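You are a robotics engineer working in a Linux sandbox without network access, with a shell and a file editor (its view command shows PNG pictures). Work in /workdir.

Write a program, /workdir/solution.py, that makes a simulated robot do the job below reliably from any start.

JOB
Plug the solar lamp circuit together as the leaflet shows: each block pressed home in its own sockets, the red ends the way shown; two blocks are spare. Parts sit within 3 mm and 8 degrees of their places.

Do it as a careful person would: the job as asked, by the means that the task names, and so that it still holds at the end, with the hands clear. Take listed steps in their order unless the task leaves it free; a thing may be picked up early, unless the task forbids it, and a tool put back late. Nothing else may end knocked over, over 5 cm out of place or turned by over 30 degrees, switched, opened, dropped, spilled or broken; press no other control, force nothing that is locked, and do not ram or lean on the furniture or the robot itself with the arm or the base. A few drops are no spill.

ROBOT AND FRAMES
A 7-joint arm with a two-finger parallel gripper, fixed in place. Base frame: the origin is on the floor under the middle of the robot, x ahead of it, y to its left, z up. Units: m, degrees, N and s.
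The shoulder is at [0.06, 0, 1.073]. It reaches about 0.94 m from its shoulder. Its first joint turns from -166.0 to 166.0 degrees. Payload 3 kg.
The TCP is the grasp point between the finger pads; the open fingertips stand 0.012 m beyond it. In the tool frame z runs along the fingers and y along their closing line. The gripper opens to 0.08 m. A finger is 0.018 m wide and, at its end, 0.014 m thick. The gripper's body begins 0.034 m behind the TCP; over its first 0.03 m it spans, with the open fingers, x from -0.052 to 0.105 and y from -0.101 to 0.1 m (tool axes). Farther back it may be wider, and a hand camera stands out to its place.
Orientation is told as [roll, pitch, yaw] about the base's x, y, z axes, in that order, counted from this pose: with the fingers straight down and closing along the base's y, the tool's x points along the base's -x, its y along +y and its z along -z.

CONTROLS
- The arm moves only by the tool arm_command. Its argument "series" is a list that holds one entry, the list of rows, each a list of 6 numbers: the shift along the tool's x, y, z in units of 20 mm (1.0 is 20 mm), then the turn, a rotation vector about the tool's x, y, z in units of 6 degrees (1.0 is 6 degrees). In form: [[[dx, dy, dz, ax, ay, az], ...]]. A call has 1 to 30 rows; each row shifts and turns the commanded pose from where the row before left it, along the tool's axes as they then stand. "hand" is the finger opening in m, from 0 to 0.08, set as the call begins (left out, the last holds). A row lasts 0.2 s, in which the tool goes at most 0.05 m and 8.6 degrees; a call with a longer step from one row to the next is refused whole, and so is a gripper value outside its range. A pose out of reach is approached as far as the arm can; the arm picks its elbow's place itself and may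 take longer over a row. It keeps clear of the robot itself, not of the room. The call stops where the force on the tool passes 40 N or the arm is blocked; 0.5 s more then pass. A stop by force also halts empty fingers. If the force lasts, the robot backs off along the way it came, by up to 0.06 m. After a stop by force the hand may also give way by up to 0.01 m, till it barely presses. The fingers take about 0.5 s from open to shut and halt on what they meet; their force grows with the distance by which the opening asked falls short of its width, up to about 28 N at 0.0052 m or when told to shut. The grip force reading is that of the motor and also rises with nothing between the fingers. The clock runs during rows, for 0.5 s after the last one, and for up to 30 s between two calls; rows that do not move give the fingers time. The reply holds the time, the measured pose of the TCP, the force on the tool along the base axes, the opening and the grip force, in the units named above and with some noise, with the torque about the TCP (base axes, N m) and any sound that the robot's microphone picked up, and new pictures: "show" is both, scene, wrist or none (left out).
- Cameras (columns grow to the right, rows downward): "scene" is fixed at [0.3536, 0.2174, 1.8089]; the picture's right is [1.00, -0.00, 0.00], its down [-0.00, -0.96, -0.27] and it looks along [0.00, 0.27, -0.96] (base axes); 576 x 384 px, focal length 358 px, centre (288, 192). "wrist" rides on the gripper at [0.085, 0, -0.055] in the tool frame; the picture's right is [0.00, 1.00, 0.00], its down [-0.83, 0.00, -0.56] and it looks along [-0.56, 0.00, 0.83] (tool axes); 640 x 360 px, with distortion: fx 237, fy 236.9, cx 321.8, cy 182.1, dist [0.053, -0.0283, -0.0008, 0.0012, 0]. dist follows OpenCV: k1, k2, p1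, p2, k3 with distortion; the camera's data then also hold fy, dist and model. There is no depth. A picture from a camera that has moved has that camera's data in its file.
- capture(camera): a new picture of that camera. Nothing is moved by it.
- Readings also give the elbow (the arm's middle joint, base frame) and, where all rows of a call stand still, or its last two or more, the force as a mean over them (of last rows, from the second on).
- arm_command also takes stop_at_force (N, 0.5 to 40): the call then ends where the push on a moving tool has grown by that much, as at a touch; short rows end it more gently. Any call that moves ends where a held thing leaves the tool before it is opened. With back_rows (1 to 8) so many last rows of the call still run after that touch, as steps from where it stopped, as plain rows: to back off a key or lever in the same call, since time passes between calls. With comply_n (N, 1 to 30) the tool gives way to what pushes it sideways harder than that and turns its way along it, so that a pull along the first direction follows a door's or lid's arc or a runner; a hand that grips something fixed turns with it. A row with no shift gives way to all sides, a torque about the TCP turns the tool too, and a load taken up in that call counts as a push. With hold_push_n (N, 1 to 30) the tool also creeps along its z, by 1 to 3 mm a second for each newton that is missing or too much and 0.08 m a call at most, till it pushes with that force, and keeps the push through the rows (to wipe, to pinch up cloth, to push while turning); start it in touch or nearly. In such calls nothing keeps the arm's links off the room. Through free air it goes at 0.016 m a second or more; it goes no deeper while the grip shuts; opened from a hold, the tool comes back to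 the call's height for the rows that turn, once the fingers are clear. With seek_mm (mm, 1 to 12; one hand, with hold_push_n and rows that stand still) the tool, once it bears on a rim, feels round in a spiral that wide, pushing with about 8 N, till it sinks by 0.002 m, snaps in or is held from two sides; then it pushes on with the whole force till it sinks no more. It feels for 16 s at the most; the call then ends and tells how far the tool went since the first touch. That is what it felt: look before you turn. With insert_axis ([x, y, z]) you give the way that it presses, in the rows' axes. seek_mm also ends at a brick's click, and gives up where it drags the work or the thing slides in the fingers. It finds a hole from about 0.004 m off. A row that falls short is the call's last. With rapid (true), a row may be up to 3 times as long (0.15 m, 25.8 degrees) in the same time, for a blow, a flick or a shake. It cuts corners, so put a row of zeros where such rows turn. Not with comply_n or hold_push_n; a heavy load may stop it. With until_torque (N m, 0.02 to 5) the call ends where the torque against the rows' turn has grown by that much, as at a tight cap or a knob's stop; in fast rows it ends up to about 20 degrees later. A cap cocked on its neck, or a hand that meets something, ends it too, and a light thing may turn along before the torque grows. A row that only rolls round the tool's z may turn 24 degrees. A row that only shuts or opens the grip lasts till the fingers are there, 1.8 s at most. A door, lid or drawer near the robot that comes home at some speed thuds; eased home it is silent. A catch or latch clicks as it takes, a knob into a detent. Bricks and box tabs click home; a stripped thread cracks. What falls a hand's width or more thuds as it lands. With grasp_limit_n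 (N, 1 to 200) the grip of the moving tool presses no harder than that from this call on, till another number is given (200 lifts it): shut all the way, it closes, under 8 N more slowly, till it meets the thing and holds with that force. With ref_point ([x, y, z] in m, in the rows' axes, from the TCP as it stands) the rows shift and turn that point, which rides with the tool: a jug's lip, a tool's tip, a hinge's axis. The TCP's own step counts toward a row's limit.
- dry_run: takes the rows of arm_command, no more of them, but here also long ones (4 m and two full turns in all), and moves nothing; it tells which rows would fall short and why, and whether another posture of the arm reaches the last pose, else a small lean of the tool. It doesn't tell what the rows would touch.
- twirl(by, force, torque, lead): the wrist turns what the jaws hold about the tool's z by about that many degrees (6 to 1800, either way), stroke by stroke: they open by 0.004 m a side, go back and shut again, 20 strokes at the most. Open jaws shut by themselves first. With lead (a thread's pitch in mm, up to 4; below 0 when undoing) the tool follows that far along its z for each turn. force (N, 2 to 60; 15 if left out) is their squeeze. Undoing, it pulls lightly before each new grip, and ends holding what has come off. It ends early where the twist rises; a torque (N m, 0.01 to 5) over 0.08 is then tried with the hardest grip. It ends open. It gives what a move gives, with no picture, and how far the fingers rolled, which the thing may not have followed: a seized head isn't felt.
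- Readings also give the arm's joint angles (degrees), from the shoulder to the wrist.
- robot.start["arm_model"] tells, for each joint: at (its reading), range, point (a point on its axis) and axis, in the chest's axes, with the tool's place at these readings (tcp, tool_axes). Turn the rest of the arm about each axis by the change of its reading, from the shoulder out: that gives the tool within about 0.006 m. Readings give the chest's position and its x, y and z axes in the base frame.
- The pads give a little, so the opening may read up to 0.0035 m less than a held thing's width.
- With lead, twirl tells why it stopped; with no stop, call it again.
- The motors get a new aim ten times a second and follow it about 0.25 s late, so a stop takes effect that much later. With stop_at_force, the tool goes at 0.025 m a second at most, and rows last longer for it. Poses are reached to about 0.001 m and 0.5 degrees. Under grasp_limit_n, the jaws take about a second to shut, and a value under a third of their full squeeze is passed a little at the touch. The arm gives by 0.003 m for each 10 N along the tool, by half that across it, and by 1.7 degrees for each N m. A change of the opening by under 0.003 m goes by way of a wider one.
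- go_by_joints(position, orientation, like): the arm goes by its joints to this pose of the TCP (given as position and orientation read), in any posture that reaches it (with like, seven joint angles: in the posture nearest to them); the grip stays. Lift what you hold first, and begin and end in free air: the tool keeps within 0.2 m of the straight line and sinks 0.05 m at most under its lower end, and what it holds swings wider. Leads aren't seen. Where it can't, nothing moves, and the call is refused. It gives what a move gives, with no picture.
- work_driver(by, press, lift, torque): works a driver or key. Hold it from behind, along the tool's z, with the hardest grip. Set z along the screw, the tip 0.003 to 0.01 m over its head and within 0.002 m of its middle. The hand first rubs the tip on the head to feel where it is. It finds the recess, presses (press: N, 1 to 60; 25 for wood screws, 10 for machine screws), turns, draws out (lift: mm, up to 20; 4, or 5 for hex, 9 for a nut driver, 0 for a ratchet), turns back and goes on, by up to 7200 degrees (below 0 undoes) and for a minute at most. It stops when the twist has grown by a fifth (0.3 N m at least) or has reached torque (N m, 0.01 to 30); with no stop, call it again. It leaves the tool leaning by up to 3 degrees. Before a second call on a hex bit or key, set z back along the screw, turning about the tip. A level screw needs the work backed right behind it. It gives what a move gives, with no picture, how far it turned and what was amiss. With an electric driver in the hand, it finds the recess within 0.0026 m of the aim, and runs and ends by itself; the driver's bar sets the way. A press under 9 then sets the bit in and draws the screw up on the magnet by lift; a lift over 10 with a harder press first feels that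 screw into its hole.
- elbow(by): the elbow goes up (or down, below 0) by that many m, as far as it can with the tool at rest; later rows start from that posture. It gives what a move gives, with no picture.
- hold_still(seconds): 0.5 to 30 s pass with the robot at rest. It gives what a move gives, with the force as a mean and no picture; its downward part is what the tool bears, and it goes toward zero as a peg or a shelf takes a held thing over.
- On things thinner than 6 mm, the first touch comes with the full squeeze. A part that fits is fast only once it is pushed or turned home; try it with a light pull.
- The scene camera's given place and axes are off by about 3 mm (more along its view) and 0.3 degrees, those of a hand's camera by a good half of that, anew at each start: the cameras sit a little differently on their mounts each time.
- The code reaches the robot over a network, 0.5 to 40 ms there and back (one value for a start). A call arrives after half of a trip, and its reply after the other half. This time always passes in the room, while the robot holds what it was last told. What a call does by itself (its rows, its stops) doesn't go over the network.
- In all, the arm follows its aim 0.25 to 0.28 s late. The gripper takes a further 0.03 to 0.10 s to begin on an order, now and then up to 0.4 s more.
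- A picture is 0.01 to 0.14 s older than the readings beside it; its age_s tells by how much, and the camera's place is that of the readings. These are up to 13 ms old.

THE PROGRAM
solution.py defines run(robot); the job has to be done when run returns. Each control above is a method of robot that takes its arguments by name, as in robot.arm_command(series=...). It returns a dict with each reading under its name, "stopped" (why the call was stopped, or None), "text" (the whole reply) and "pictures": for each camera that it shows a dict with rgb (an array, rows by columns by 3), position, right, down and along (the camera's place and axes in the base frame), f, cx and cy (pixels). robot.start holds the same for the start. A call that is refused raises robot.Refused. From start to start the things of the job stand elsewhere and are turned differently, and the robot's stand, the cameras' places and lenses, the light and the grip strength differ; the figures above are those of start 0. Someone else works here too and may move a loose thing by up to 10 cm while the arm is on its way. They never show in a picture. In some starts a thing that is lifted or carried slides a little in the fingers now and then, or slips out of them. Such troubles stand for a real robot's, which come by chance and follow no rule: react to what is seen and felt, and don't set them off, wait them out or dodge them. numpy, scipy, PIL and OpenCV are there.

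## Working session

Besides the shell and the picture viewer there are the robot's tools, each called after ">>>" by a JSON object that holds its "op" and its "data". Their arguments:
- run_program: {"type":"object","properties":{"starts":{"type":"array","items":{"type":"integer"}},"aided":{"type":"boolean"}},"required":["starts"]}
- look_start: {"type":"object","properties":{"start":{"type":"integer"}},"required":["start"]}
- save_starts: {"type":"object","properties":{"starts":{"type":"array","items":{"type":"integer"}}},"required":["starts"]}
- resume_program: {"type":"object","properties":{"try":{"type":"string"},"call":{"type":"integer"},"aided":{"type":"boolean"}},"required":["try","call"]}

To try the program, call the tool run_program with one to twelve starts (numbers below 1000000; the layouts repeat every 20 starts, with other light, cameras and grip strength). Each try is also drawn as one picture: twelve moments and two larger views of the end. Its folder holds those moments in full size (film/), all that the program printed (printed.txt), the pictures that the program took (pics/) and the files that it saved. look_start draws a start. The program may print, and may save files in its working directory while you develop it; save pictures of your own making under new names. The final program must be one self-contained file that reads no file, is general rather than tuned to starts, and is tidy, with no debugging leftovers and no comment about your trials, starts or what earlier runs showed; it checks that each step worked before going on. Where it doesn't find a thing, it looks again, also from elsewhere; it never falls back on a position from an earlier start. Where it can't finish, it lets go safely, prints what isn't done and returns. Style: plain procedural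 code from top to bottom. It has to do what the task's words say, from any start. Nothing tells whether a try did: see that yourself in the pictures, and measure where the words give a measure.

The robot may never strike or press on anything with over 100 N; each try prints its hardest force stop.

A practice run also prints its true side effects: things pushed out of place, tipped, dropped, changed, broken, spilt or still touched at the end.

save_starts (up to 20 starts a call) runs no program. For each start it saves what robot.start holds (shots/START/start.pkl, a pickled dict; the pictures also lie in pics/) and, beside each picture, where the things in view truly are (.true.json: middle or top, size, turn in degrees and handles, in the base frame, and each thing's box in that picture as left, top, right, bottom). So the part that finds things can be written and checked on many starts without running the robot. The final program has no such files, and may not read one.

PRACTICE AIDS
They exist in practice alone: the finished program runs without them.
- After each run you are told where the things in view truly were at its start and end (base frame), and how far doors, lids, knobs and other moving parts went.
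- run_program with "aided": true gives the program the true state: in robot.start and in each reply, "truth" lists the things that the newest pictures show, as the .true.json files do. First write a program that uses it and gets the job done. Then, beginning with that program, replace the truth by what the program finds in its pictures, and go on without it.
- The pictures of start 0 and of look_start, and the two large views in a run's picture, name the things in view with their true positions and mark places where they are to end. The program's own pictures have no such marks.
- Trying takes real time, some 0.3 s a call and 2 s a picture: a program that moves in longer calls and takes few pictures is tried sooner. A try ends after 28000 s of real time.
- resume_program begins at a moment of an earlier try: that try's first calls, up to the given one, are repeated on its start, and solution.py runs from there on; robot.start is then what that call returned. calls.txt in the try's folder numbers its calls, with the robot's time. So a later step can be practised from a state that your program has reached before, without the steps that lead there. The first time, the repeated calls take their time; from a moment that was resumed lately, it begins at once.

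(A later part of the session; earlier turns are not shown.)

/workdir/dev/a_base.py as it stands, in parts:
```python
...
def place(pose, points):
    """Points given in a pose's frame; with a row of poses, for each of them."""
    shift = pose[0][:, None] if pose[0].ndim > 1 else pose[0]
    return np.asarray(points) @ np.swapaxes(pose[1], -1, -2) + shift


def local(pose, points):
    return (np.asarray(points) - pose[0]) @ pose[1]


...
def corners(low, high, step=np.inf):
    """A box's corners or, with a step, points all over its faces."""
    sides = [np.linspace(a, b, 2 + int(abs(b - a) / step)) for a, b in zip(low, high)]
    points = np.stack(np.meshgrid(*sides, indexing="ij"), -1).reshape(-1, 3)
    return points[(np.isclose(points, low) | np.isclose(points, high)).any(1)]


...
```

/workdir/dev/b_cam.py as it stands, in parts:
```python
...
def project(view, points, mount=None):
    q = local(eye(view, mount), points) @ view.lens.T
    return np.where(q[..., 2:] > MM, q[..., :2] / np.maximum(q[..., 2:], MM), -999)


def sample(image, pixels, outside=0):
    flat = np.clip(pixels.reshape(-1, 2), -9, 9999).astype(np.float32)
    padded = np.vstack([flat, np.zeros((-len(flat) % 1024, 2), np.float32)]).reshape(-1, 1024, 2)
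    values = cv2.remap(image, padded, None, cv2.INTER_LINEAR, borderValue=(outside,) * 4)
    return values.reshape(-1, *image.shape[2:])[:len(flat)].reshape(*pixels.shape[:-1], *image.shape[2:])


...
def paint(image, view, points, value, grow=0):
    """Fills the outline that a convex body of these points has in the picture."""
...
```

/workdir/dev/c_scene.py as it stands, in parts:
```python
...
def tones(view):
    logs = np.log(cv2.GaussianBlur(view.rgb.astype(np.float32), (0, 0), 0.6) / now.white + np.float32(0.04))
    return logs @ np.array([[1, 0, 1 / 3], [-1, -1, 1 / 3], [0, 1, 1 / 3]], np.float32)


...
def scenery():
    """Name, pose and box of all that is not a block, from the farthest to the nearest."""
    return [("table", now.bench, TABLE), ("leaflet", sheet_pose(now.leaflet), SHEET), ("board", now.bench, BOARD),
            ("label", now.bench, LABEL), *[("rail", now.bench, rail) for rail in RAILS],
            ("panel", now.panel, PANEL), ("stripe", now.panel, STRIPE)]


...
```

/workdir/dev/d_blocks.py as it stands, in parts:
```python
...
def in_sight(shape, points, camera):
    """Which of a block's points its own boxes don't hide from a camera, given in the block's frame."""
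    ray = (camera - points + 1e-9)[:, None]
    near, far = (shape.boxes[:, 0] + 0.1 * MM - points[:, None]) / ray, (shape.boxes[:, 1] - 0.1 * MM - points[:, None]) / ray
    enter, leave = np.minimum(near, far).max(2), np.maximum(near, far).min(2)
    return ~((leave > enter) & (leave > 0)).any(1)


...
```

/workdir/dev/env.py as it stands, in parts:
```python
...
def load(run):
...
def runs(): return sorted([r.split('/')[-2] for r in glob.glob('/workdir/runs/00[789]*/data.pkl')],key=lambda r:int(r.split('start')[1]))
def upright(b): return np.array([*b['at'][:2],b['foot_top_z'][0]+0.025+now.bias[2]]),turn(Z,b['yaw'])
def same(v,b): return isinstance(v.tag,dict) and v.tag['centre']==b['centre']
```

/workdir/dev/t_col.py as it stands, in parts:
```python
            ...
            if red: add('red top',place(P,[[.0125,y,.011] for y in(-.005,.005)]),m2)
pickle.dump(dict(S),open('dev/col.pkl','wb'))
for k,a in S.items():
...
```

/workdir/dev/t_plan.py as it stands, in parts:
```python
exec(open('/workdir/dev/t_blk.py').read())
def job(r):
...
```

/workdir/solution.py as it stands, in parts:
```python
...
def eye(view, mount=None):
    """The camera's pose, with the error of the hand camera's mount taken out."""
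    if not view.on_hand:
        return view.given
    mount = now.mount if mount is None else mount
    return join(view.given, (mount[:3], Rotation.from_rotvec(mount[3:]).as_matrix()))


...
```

View /workdir/pics/a.png

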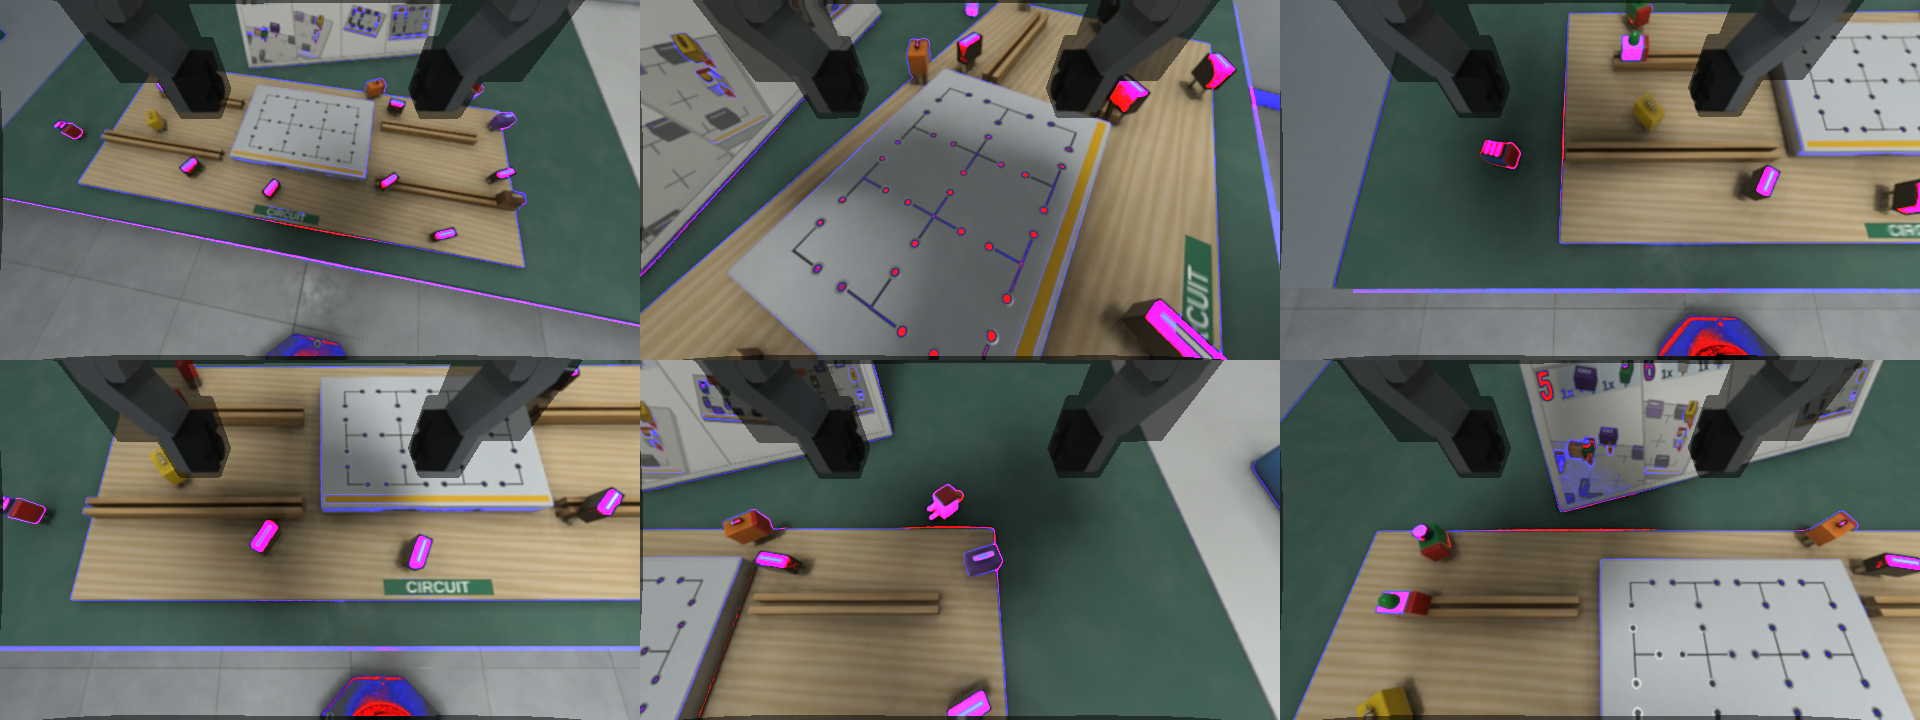

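```bash
cd /workdir && cat > dev/t_col2.py <<'E'
exec(open('dev/t_blk.py').read())
from collections import defaultdict
def job(r):
    S=defaultdict(list); rng=np.random.default_rng(0)
    V,B=load(r)
    for v in V:
        if not v.on_hand or v.tag=='leaf': continue
        tone=tones(v); zones=np.zeros(v.free.shape,np.uint8)
        for name,pose,box in scenery(): paint(zones,v,place(pose,corners(*box,0.03)),list(SCENERY).index(name))
        pure=cv2.dilate(zones,np.ones((5,5)))==cv2.erode(zones,np.ones((5,5)))
        w=np.zeros(zones.shape,np.float32); d=w.copy()
        for z,c,nom in(('table','table',-.6),('board','wood',-.12),('panel','grey',.15)):
            C=COLOURS[c]; k=(zones==list(SCENERY).index(z))&(np.abs(tone[...,:2]-C[:2])<2.2*np.array(C[3:5])).all(-1)&(v.free>0); w[k]=1; d[k]=tone[...,2][k]-nom
        bl=lambda a:cv2.GaussianBlur(a,(0,0),16); L=bl(d)/(bl(w)+1e-3)
        for b in B:
            if b['tilt']>1 or not(same(v,b) or isinstance(v.tag,str)) or np.linalg.norm(eye(v)[0]-b['at'])>.36: continue
            m=v.free.copy()
            for o in B:
                if o is b or np.linalg.norm(o['at']-b['at'])>.12: continue
                if o['tilt']<2:
                    for box in SHAPES[o['kind']].boxes: paint(m,v,place(upright(o),corners(*box)),0,3)
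                else: paint(m,v,o['at']+corners((-.024,-.024,-.018),(.024,.024,.018)),0,2)
            sh=SHAPES[b['kind']]; T=upright(b); src=local(T,eye(v)[0]); F=sh.faces[in_sight(sh,sh.faces[:,:3],src)]
            F=F[F[:,3:6]@src/np.linalg.norm(src)>.25]
            lab=np.zeros(m.shape,np.uint8)
            for i in np.argsort([-np.linalg.norm(bx.mean(0)-src) for bx in sh.boxes]): paint(lab,v,place(T,corners(*sh.boxes[i])),int(i)+1)
            inner=(cv2.dilate(lab,np.ones((3,3)))==cv2.erode(lab,np.ones((3,3)))).astype(np.float32)
            p=project(v,place(T,F[:,:3])); ok=sample(m*inner,p)>.99; t=np.c_[sample(tone,p),sample(L,p),np.full(len(p),isinstance(v.tag,str))]
            for n,c in COLOURS.items():
                for up in(0,1):
                    k=ok&(np.abs(F[:,7:13]-c).max(1)<1e-4)&((F[:,5]>.5)==up)
                    S[n+('^' if up else '|')]+=list(t[k][:12])
            for box in sh.boxes: paint(m,v,place(T,corners(*box)),0,3)
            c=project(v,T[0]); yy,xx=np.ogrid[:360,:640]; near=(np.hypot(xx-c[0],yy-c[1])<8/np.linalg.norm(src))&(m>0)&pure
            for i,n in enumerate(SCENERY):
                k=near&(zones==i); t=np.c_[tone[k],L[k],np.full(k.sum(),isinstance(v.tag,str))]
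                if len(t): S[n]+=list(t[rng.integers(0,len(t),len(t)//60+1)])
    return S
import multiprocessing as mp
R=mp.Pool(2).map(job,runs(),1)
S={k:np.array([e for r in R for e in r[k]]) for k in dict.fromkeys(k for r in R for k in r)}
pickle.dump(S,open('dev/col.pkl','wb'))
sd=lambda f:((np.percentile(f,93,0)-np.percentile(f,7,0))/2.95).round(2)
for k,f in S.items():
    if len(f)<200: continue
    a=np.polyfit(f[:,3],f[:,2],1); near,far=f[f[:,4]==0],f[f[:,4]==1]
    if len(near) and len(far): print(f'{k:9s}',np.median(near[:,:4],0).round(2),np.median(far[:,:4],0).round(2),sd(f[:,:3]),a.round(2),sd(f[:,2]-np.polyval(a,f[:,3])),sd(f[:,2]-.6*f[:,3]))
E
python3 dev/t_col2.py
```

```text
metal|    [ 0.15 -0.31 -1.3  -0.8 ] [ 0.15 -0.28 -0.84 -0.24] [0.08 0.07 0.34] [ 0.75 -0.68] 0.29 0.29
black|    [ 0.11 -0.19 -1.69 -0.85] [ 0.12 -0.2  -1.39 -0.35] [0.09 0.09 0.3 ] [ 0.5  -1.21] 0.25 0.26
black^    [ 0.01 -0.01 -1.4  -0.67] [ 0.02 -0.02 -1.1  -0.22] [0.06 0.07 0.3 ] [ 0.61 -0.93] 0.23 0.23
stripe|   [ 0.03  0.03 -0.62 -0.59] [ 0.04  0.06 -0.37 -0.06] [0.09 0.15 0.39] [ 0.67 -0.34] 0.3 0.3
stripe^   [ 0.01 -0.01 -0.36 -0.61] [ 0.01 -0.01 -0.1  -0.14] [0.02 0.02 0.26] [ 0.34 -0.11] 0.24 0.25
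red|      [ 1.05 -0.29 -1.37 -0.67] [ 0.99 -0.29 -1.12 -0.12] [0.24 0.1  0.25] [ 0.45 -1.05] 0.21 0.22
red^      [ 0.95 -0.07 -1.12 -0.56] [ 0.98 -0.1  -0.7  -0.07] [0.23 0.07 0.27] [ 0.78 -0.65] 0.15 0.16
blue|     [-0.29  0.43 -1.12 -0.69] [-0.21  0.35 -0.92 -0.16] [0.21 0.12 0.22] [ 0.47 -0.81] 0.16 0.17
navy|     [-0.19  0.26 -1.63 -0.48] [-0.15  0.18 -1.36 -0.  ] [0.17 0.15 0.4 ] [ 0.53 -1.3 ] 0.37 0.36
navy^     [-0.06  0.16 -1.38 -0.52] [-0.09  0.2  -1.08 -0.06] [0.06 0.1  0.35] [ 0.54 -1.01] 0.29 0.29
orange|   [ 0.61 -0.91 -1.15 -0.66] [ 0.6  -0.75 -0.9  -0.17] [0.07 0.21 0.21] [ 0.53 -0.8 ] 0.15 0.15
orange^   [ 0.58 -0.61 -0.99 -0.56] [ 0.58 -0.69 -0.52 -0.11] [0.07 0.19 0.27] [ 0.81 -0.48] 0.18 0.18
green|    [-0.92 -0.72 -1.33 -0.51] [-0.66 -0.6  -1.07 -0.06] [0.33 0.16 0.27] [ 0.47 -1.07] 0.24 0.24
green^    [-0.71 -0.49 -1.17 -0.45] [-0.75 -0.5  -0.76 -0.02] [0.31 0.16 0.34] [ 0.94 -0.71] 0.27 0.27
purple|   [ 0.38  0.58 -1.12 -0.75] [ 0.35  0.48 -0.82 -0.19] [0.06 0.16 0.22] [ 0.57 -0.7 ] 0.14 0.15
purple^   [ 0.3   0.57 -1.05 -0.65] [ 0.33  0.61 -0.52 -0.12] [0.07 0.15 0.29] [ 0.82 -0.49] 0.18 0.18
yellow|   [ 0.23 -1.36 -0.96 -0.64] [ 0.23 -1.2  -0.74 -0.13] [0.03 0.28 0.19] [ 0.44 -0.65] 0.15 0.16
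yellow^   [ 0.2  -1.11 -0.8  -0.58] [ 0.19 -1.13 -0.32 -0.08] [0.02 0.24 0.29] [ 0.87 -0.29] 0.15 0.17
amber|    [ 0.37 -1.18 -1.01 -0.51] [ 0.38 -1.2  -0.69 -0.02] [0.05 0.4  0.27] [ 0.55 -0.68] 0.23 0.23
amber^    [ 0.35 -0.89 -0.71 -0.42] [ 0.34 -1.08 -0.4  -0.04] [0.07 0.37 0.25] [ 0.58 -0.39] 0.19 0.19
white|    [ 0.05 -0.08 -0.51 -0.69] [ 0.07 -0.1  -0.27 -0.15] [0.03 0.04 0.2 ] [ 0.5  -0.18] 0.12 0.13
white^    [ 0.04 -0.04 -0.46 -0.57] [ 0.04 -0.03  0.13 -0.08] [0.02 0.02 0.31] [0.98 0.15] 0.16 0.2
slate|    [ 0.02 -0.03 -0.98 -0.66] [ 0.04 -0.05 -0.71 -0.1 ] [0.03 0.04 0.19] [ 0.53 -0.63] 0.11 0.11
slate^    [-0.05  0.02 -1.   -0.46] [-0.03  0.01 -0.44 -0.02] [0.04 0.05 0.29] [ 1.03 -0.5 ] 0.18 0.21
brown|    [ 0.32 -0.39 -1.52 -0.8 ] [ 0.29 -0.37 -1.28 -0.39] [0.06 0.07 0.27] [ 0.57 -1.04] 0.16 0.16
brown^    [ 0.27 -0.2  -1.37 -0.66] [ 0.28 -0.23 -1.   -0.51] [0.06 0.06 0.29] [ 0.74 -0.85] 0.16 0.16
beige|    [ 0.14 -0.29 -0.88 -0.6 ] [ 0.15 -0.33 -0.57 -0.02] [0.06 0.16 0.31] [ 0.58 -0.55] 0.23 0.23
beige^    [ 0.13 -0.25 -0.66 -0.58] [ 0.13 -0.27 -0.27 -0.09] [0.06 0.08 0.3 ] [ 0.77 -0.23] 0.17 0.18
board     [ 0.15 -0.27 -0.69 -0.57] [ 0.15 -0.26 -0.3  -0.22] [0.02 0.03 0.33] [ 1.1  -0.08] 0.1 0.17
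rail      [ 0.25 -0.4  -1.13 -0.67] [ 0.24 -0.39 -0.85 -0.26] [0.05 0.09 0.39] [ 0.67 -0.7 ] 0.33 0.33
label     [-0.29 -0.26 -0.94 -0.52] [-0.24 -0.23 -0.61 -0.15] [0.22 0.08 0.4 ] [ 0.98 -0.4 ] 0.31 0.34
table     [-0.27 -0.11 -1.14 -0.51] [-0.27 -0.11 -0.84 -0.22] [0.03 0.02 0.29] [ 1.14 -0.57] 0.08 0.15
panel     [ 0.05 -0.08 -0.73 -0.6 ] [ 0.04 -0.05 -0.36 -0.24] [0.04 0.06 0.35] [ 0.82 -0.23] 0.29 0.29
room      [ 0.   -0.   -0.09 -0.4 ] [ 0.   -0.   -0.34  0.03] [0.02 0.03 0.62] [ 0.63 -0.33] 0.61 0.61
leaflet   [ 0.03 -0.05 -0.3  -0.62] [ 0.02 -0.05 -0.   -0.15] [0.02 0.02 0.37] [0.69 0.03] 0.28 0.28
```

```bash
cd /workdir/dev; wc -l *.py; cat a_base.py b_cam.py
```

```text
   164 a_base.py
   163 b_cam.py
    34 base.py
     5 build.py
   130 c_scene.py
    16 cam.py
    72 collect.py
    52 core0.py
   201 d_blocks.py
   183 e_room.py
    34 env.py
   198 f_look.py
   119 g_plan.py
   300 h_job.py
    27 lay.py
    14 mont.py
    37 t_blk.py
    46 t_col.py
    47 t_col2.py
    16 t_panel.py
    16 t_plan.py
    12 t_scene.py
    33 z_debug.py
  1919 total
import itertools
from types import SimpleNamespace

import cv2
import numpy as np
from scipy.optimize import least_squares
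from scipy.spatial.transform import Rotation

# Lengths are in m and angles in degrees. A pose is a pair (position, rotation matrix).
MM = 0.001
X, Y, Z = np.eye(3)
FINGERS_DOWN = np.diag([-1.0, 1.0, -1.0])

# The panel's frame lies in its top face: x to the right, y away from the yellow stripe.
PANEL_HALF = np.array([118, 84]) * MM
PIN_X = 9.5 * MM
SLOTS = [(x * MM, y * MM, 0) for x in (-60, 0, 60) for y in (-60, 0, 60)]
SLOTS += [(x * MM, y * MM, 90) for x in (-90, -30, 30, 90) for y in (-30, 30)]
SOCKETS = np.array([[x + s * PIN_X * (a == 0), y + s * PIN_X * (a == 90), 0] for x, y, a in SLOTS for s in (-1, 1)])
BOARD_Z, TABLE_Z = -22 * MM, -31 * MM

CAMERA_AT = np.array([85, 0, -55]) * MM
CAMERA_ALONG = np.array([-0.5615, 0, 0.8275])
CAMERA_DIP = 55.84

# What is known in this run.
now = SimpleNamespace()


# ---------------------------------------------------------------- geometry

def turn(axis, degrees):
    return Rotation.from_rotvec(np.multiply.outer(degrees, axis), degrees=True).as_matrix()


def angle_between(a, b):
    return np.degrees(Rotation.from_matrix(np.swapaxes(a, -1, -2) @ b).magnitude())


def heading(v):
    return np.degrees(np.arctan2(v[..., 1], v[..., 0]))


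def place(pose, points):
    """Points given in a pose's frame; with a row of poses, for each of them."""
    shift = pose[0][:, None] if pose[0].ndim > 1 else pose[0]
    return np.asarray(points) @ np.swapaxes(pose[1], -1, -2) + shift


def local(pose, points):
    return (np.asarray(points) - pose[0]) @ pose[1]


def join(a, b):
    return a[0] + (a[1] @ b[0][..., None])[..., 0], a[1] @ b[1]


def inverse(pose):
    back = np.swapaxes(pose[1], -1, -2)
    return -(back @ pose[0][..., None])[..., 0], back


def raised(pose, by):
    return pose[0] + Z * by, pose[1]


def corners(low, high, step=np.inf):
    """A box's corners or, with a step, points all over its faces."""
    sides = [np.linspace(a, b, 2 + int(abs(b - a) / step)) for a, b in zip(low, high)]
    points = np.stack(np.meshgrid(*sides, indexing="ij"), -1).reshape(-1, 3)
    return points[(np.isclose(points, low) | np.isclose(points, high)).any(1)]


def nudged(pose, by):
    """A pose shifted by the first three numbers and turned about its own origin by the last three, in radians."""
    return pose[0] + by[..., :3], Rotation.from_rotvec(by[..., 3:]).as_matrix() @ pose[1]


def climb(rating, spread, rounds, count=60):
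    """Searches round zero, with ever closer random samples, for the row of numbers that is rated best."""
    random = np.random.default_rng(0)
    mean, scatter = np.zeros(len(spread)), np.eye(len(spread))
    weights = np.log(count / 4 + 0.5) - np.log(np.arange(1, count // 4 + 1))
    weights /= weights.sum()
    for _ in range(rounds):
        steps = random.standard_normal((count, len(spread))) @ np.linalg.cholesky(scatter).T
        steps[0] = 0
        steps = steps[np.argsort(-rating((mean + steps) * spread))[:len(weights)]]
        mean, scatter = mean + weights @ steps, 0.45 * scatter + 0.55 * steps.T * weights @ steps
    return mean * spread


# ---------------------------------------------------------------- the arm

def forward(joints):
    """Joint points, joint axes and tool pose for each row of joint angles."""
    model = now.robot.start["arm_model"]
    chest = np.array(now.robot.start["chest position"])
    shift, rot = np.zeros((len(joints), 3)), np.tile(np.eye(3), (len(joints), 1, 1))
    points, axes = [], []
    for k in range(7):
        point, axis = np.array(model["point"][k]) + chest, np.array(model["axis"][k])
        points.append(shift + rot @ point)
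        axes.append(rot @ axis)
        rot = rot @ turn(axis / np.linalg.norm(axis), joints[:, k] - model["at"][k])
        shift = points[-1] - rot @ point
    tool = shift + rot @ (np.array(model["tcp"]) + chest), rot @ np.array(model["tool_axes"]).T
    return np.stack(points, 1), np.stack(axes, 1), tool


def lean_and_spin(pose):
    """A tool orientation as a lean from the vertical and a spin within the last joint's range."""
    p, rot = pose
    axis = np.cross(-Z, rot[..., 2])
    sine = np.linalg.norm(axis, axis=-1, keepdims=True)
    lean = axis / np.maximum(sine, 1e-9) * np.arctan2(sine, -rot[..., 2:, 2])
    level = Rotation.from_rotvec(-lean).as_matrix() @ rot @ FINGERS_DOWN
    middle = heading(p - now.shoulder) + 45
    return lean, middle + (heading(level[..., 0]) - middle + 180) % 360 - 180


def reach(poses):
    """For each tool pose: the degrees left to the nearest joint limit (below 0: out of reach), and the joints' points."""
    p, rot = poses
    limits = np.array(now.robot.start["arm_model"]["range"])
    limits[2], limits[3, 0] = (-45, 45), 28
    bearing = heading(p - now.shoulder)
    joints = np.tile([0.0, 35, 0, 105, 0, 40, 0], (len(p), 1))
    joints[:, 0], joints[:, 6] = bearing, bearing - lean_and_spin(poses)[1]
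    for step in range(30):
        points, axes, tool = forward(joints)
        miss = np.hstack([p - tool[0], 0.3 * Rotation.from_matrix(rot @ tool[1].transpose(0, 2, 1)).as_rotvec()])
        jac = np.concatenate([np.cross(axes, tool[0][:, None] - points), 0.3 * axes], 2) * [[1], [1], [0.4], [1], [1], [1], [1]]
        normal = jac.transpose(0, 2, 1) @ jac + np.eye(6) * (2e-3 if step < 10 else 1e-4)
        change = np.degrees(jac @ np.linalg.solve(normal, miss[..., None]))[..., 0] * [1, 1, 0.4, 1, 1, 1, 1]
        change /= np.maximum(1, np.abs(change).max(1, keepdims=True) / 20)
        joints = np.clip(joints + change, limits[:, 0], limits[:, 1])
    spare = np.minimum(joints - limits[:, 0], limits[:, 1] - joints).min(1)
    return np.where(np.linalg.norm(miss, axis=1) < 2 * MM, spare, -1), points


def line(a, b, step=0.045, degrees=8.0):
    """Poses from a (left out) to b, in steps that a row allows."""
    (lean_a, spin_a), (lean_b, spin_b) = lean_and_spin(a), lean_and_spin(b)
    sweep = 1.15 * np.hypot(spin_b - spin_a, np.degrees(np.linalg.norm(lean_b - lean_a)))
    count = int(max(1, np.ceil(np.linalg.norm(b[0] - a[0]) / step), np.ceil(sweep / degrees)))
    return [(a[0] + (b[0] - a[0]) * t,
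             Rotation.from_rotvec(lean_a + (lean_b - lean_a) * t).as_matrix()
             @ turn(Z, spin_a + (spin_b - spin_a) * t) @ FINGERS_DOWN) for t in np.arange(1, count + 1) / count]


def rows_for(start, way):
    rows = []
    for pose in way:
        shift, rot = join(inverse(start), pose)
        rows.append([float(v) for v in (*shift / 0.02, *Rotation.from_matrix(rot).as_rotvec(degrees=True) / 6)])
        start = pose
    return rows


def tool_pose(reply=None):
    reply = reply or now.reply
    rot = Rotation.from_euler("xyz", reply["orientation"], degrees=True).as_matrix()
    return np.array(reply["position"], float), rot @ FINGERS_DOWN


# ---------------------------------------------------------------- pictures

def make_view(reply, camera="wrist"):
    """A picture without its distortion; free is 1 where neither its rim nor a finger hides the scene."""
    data = reply["pictures"][camera]
    lens = np.array([[data["f"], 0, data["cx"]], [0, data.get("fy", data["f"]), data["cy"]], [0, 0, 1]], float)
    rgb = np.ascontiguousarray(data["rgb"])
    maps = cv2.initUndistortRectifyMap(lens, np.array(data.get("dist", [0.0] * 5)), None, lens, rgb.shape[1::-1], cv2.CV_32F)
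    view = SimpleNamespace(
        rgb=cv2.remap(rgb, *maps, cv2.INTER_LANCZOS4, borderMode=cv2.BORDER_REPLICATE), lens=lens,
        free=cv2.remap(np.ones(rgb.shape[:2], np.float32), *maps, cv2.INTER_NEAREST),
        given=(np.array(data["position"], float), np.array([data["right"], data["down"], data["along"]], float).T),
        tool=tool_pose(reply), on_hand=camera == "wrist")
    view.fingers = [place(view.tool, corners(*box)) for box in finger_boxes(reply["gripper_width"]) if view.on_hand]
    for points in view.fingers:
        paint(view.free, view, points, 0, 2)
    return view


def eye(view, mount=None):
    """The camera's pose, with the error of the hand camera's mount taken out."""
    if not view.on_hand:
        return view.given
    mount = now.mount if mount is None else mount
    return join(view.given, (mount[:3], Rotation.from_rotvec(mount[3:]).as_matrix()))


def project(view, points, mount=None):
    q = local(eye(view, mount), points) @ view.lens.T
    return np.where(q[..., 2:] > MM, q[..., :2] / np.maximum(q[..., 2:], MM), -999)


def sample(image, pixels, outside=0):
    flat = np.clip(pixels.reshape(-1, 2), -9, 9999).astype(np.float32)
    padded = np.vstack([flat, np.zeros((-len(flat) % 1024, 2), np.float32)]).reshape(-1, 1024, 2)
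    values = cv2.remap(image, padded, None, cv2.INTER_LINEAR, borderValue=(outside,) * 4)
    return values.reshape(-1, *image.shape[2:])[:len(flat)].reshape(*pixels.shape[:-1], *image.shape[2:])


def plane_grid(half, step):
    x, y = np.meshgrid(*(np.arange(-round(h / step), round(h / step) + 1) * step for h in half))
    return np.stack([x, y, 0 * x], -1)


def finger_boxes(opening):
    """The pads and the shanks of both fingers in the tool's frame."""
    half = opening / 2
    right = [((-9 * MM, half, -9 * MM), (9 * MM, half + 15 * MM, 12 * MM)),
             ((-10.5 * MM, half + 5 * MM, -36 * MM), (10.5 * MM, half + 27 * MM, -5 * MM))]
    return [(np.array(low) * [1, side, 1], np.array(high) * [1, side, 1]) for low, high in right for side in (1, -1)]


def paint(image, view, points, value, grow=0):
    """Fills the outline that a convex body of these points has in the picture."""
    points = points[local(eye(view), points)[:, 2] > 0.01]
    if len(points):
        hull = cv2.convexHull((project(view, points) * 16).round().astype(np.int32))
        cv2.fillConvexPoly(image, hull, value, shift=4)
        if grow:
            cv2.polylines(image, [hull], True, value, 2 * grow, shift=4)


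def log_grey(view):
    return np.log(view.rgb.astype(np.float32).mean(2) + 8)


# ---------------------------------------------------------------- the panel

def match_panel(view, near):
    """Finds the panel's printed grid round a point, at any turn and height; gives its pose or None."""
    step = 2 * MM
    grid = plane_grid((0.36, 0.36), step) + near
    pixels = project(view, grid)
    flat = sample(log_grey(view), pixels)
    marks = cv2.morphologyEx(flat, cv2.MORPH_BLACKHAT, np.ones((5, 5), np.uint8))
    marks = np.minimum(marks, 0.4) * cv2.erode(sample(view.free, pixels), np.ones((7, 7), np.uint8))
    marks = cv2.GaussianBlur(marks, (0, 0), 1.2) + 0.01 * np.random.default_rng(0).random(marks.shape, np.float32)
    nodes = np.round((SOCKETS - [0.03, 0, 0]) / 0.06) * 0.06 + [0.03, 0, 0]
    best = (0.4, None)
    for scale, yaw in itertools.product(1.04 ** np.arange(-6, 7), range(0, 180, 3)):
        half = int(0.125 * scale / step)
        drawing = np.zeros((2 * half + 1,) * 2, np.uint8)
        ends = ((np.stack([SOCKETS, nodes], 1) @ turn(Z, yaw).T)[..., :2] * scale / step + half) * 16
        for socket, node in ends.round().astype(int):
            cv2.line(drawing, socket, node, 110, 1, cv2.LINE_AA, 4)
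            cv2.circle(drawing, socket, 16, 255, -1, cv2.LINE_AA, 4)
        drawing = cv2.GaussianBlur(drawing.astype(np.float32), (0, 0), 1.2)
        _, score, _, (col, row) = cv2.minMaxLoc(cv2.matchTemplate(marks, drawing, cv2.TM_CCOEFF_NORMED))
        if score > best[0]:
            camera = eye(view)[0]
            best = (score, (camera + (grid[row + half, col + half] - camera) / scale, turn(Z, yaw)))
    if best[1] is None:
        return None
    sides = [best[1], (best[1][0], best[1][1] @ turn(Z, 180))]
    stripe = [[x, -77 * MM, 0] for x in np.linspace(-0.1, 0.1, 21)]
    colours = [sample(view.rgb, project(view, place(pose, stripe))).astype(float) for pose in sides]
    return sides[int(np.argmax([np.mean((c[:, 0] - c[:, 2]) / (c[:, 0] + 8)) for c in colours]))]


def spot_sockets(view, panel, within, covers=()):
    """Numbers and pixels of the sockets that show near where the panel's pose puts them, and how many ought to show."""
    step = 0.4 * MM
    edge = 14
    grid = plane_grid((within + edge * step,) * 2, step)
    grey, free = log_grey(view), view.free.copy()
    for points in covers:
        paint(free, view, points, 0, 2)
    numbers, pixels, looked_for = [], [], 0
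    for number, socket in enumerate(SOCKETS):
        patch = project(view, place(panel, grid + socket))
        if sample(free, patch[edge // 2:-edge // 2, edge // 2:-edge // 2]).min() < 1:
            continue
        looked_for += 1
        flat = sample(grey, patch)
        dark = (cv2.GaussianBlur(flat, (0, 0), 5) - cv2.GaussianBlur(flat, (0, 0), 3))[edge:-edge, edge:-edge]
        row, col = np.unravel_index(dark.argmax(), dark.shape)
        if dark.max() < 0.05 or not (0 < row < len(dark) - 1 and 0 < col < len(dark) - 1):
            continue
        fine = [(a - c) / (2 * (a - 2 * b + c)) for a, b, c in (dark[row, col - 1:col + 2], dark[row - 1:row + 2, col])]
        numbers.append(number)
        pixels.append(project(view, place(panel, socket + grid[row + edge, col + edge] + step * np.array([*fine, 0]))))
    return np.array(numbers, int), np.reshape(pixels, (-1, 2)), looked_for


def fit_panel(views, panel, within, covers=(), with_mount=False):
    """Fits the panel's pose, and if asked the camera's mount, to the sockets; None if they don't agree."""
    spots = [spot_sockets(view, panel, within, covers) for view in views]
    if sum(len(numbers) for numbers, _, _ in spots) < max(5, 0.6 * sum(looked_for for _, _, looked_for in spots)):
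        return None

    def unpack(x):
        pose = panel[0] + [x[0], x[1], x[3]], turn(Z, np.degrees(x[2])) @ panel[1]
        return pose, x[4:] if with_mount else now.mount

    def misses(x):
        pose, mount = unpack(x)
        parts = [(project(view, place(pose, SOCKETS[numbers]), mount) - pixels).ravel()
                 for view, (numbers, pixels, _) in zip(views, spots)]
        return np.concatenate(parts + [mount * 30 if with_mount else x[3:] * 500])

    start = np.concatenate([np.zeros(4), now.mount]) if with_mount else np.zeros(4)
    fit = least_squares(misses, start, loss="soft_l1", f_scale=0.3, x_scale=MM)
    fit = least_squares(misses, fit.x, loss="cauchy", f_scale=0.4, x_scale=MM)
    trace("panel", len(fit.fun) // 2, np.median(np.abs(fit.fun)), fit.x * 1000)
    if np.median(np.abs(fit.fun)) > (0.6 if with_mount else 1.5):
        return None
    pose, now.mount = unpack(fit.x)
    return pose


def find_wood(view):
    """The middle of the largest patch of wood in the picture, as a direction from the camera."""
    hue, saturation, value = cv2.split(cv2.cvtColor(cv2.GaussianBlur(view.rgb, (0, 0), 1.5), cv2.COLOR_RGB2HSV))
    wood = (hue > 10) & (hue < 32) & (saturation > 50) & (saturation < 160) & (value > 60)
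    wood = cv2.morphologyEx(wood.astype(np.uint8), cv2.MORPH_OPEN, np.ones((5, 5), np.uint8))
    count, _, stats, middles = cv2.connectedComponentsWithStats(wood)
    if count < 2:
        return None
    areas = stats[1:, cv2.CC_STAT_AREA]
    middle = np.average(middles[1:], 0, areas * (areas > 0.3 * areas.max()))
    return eye(view)[1] @ np.linalg.solve(view.lens, [*middle, 1])
```

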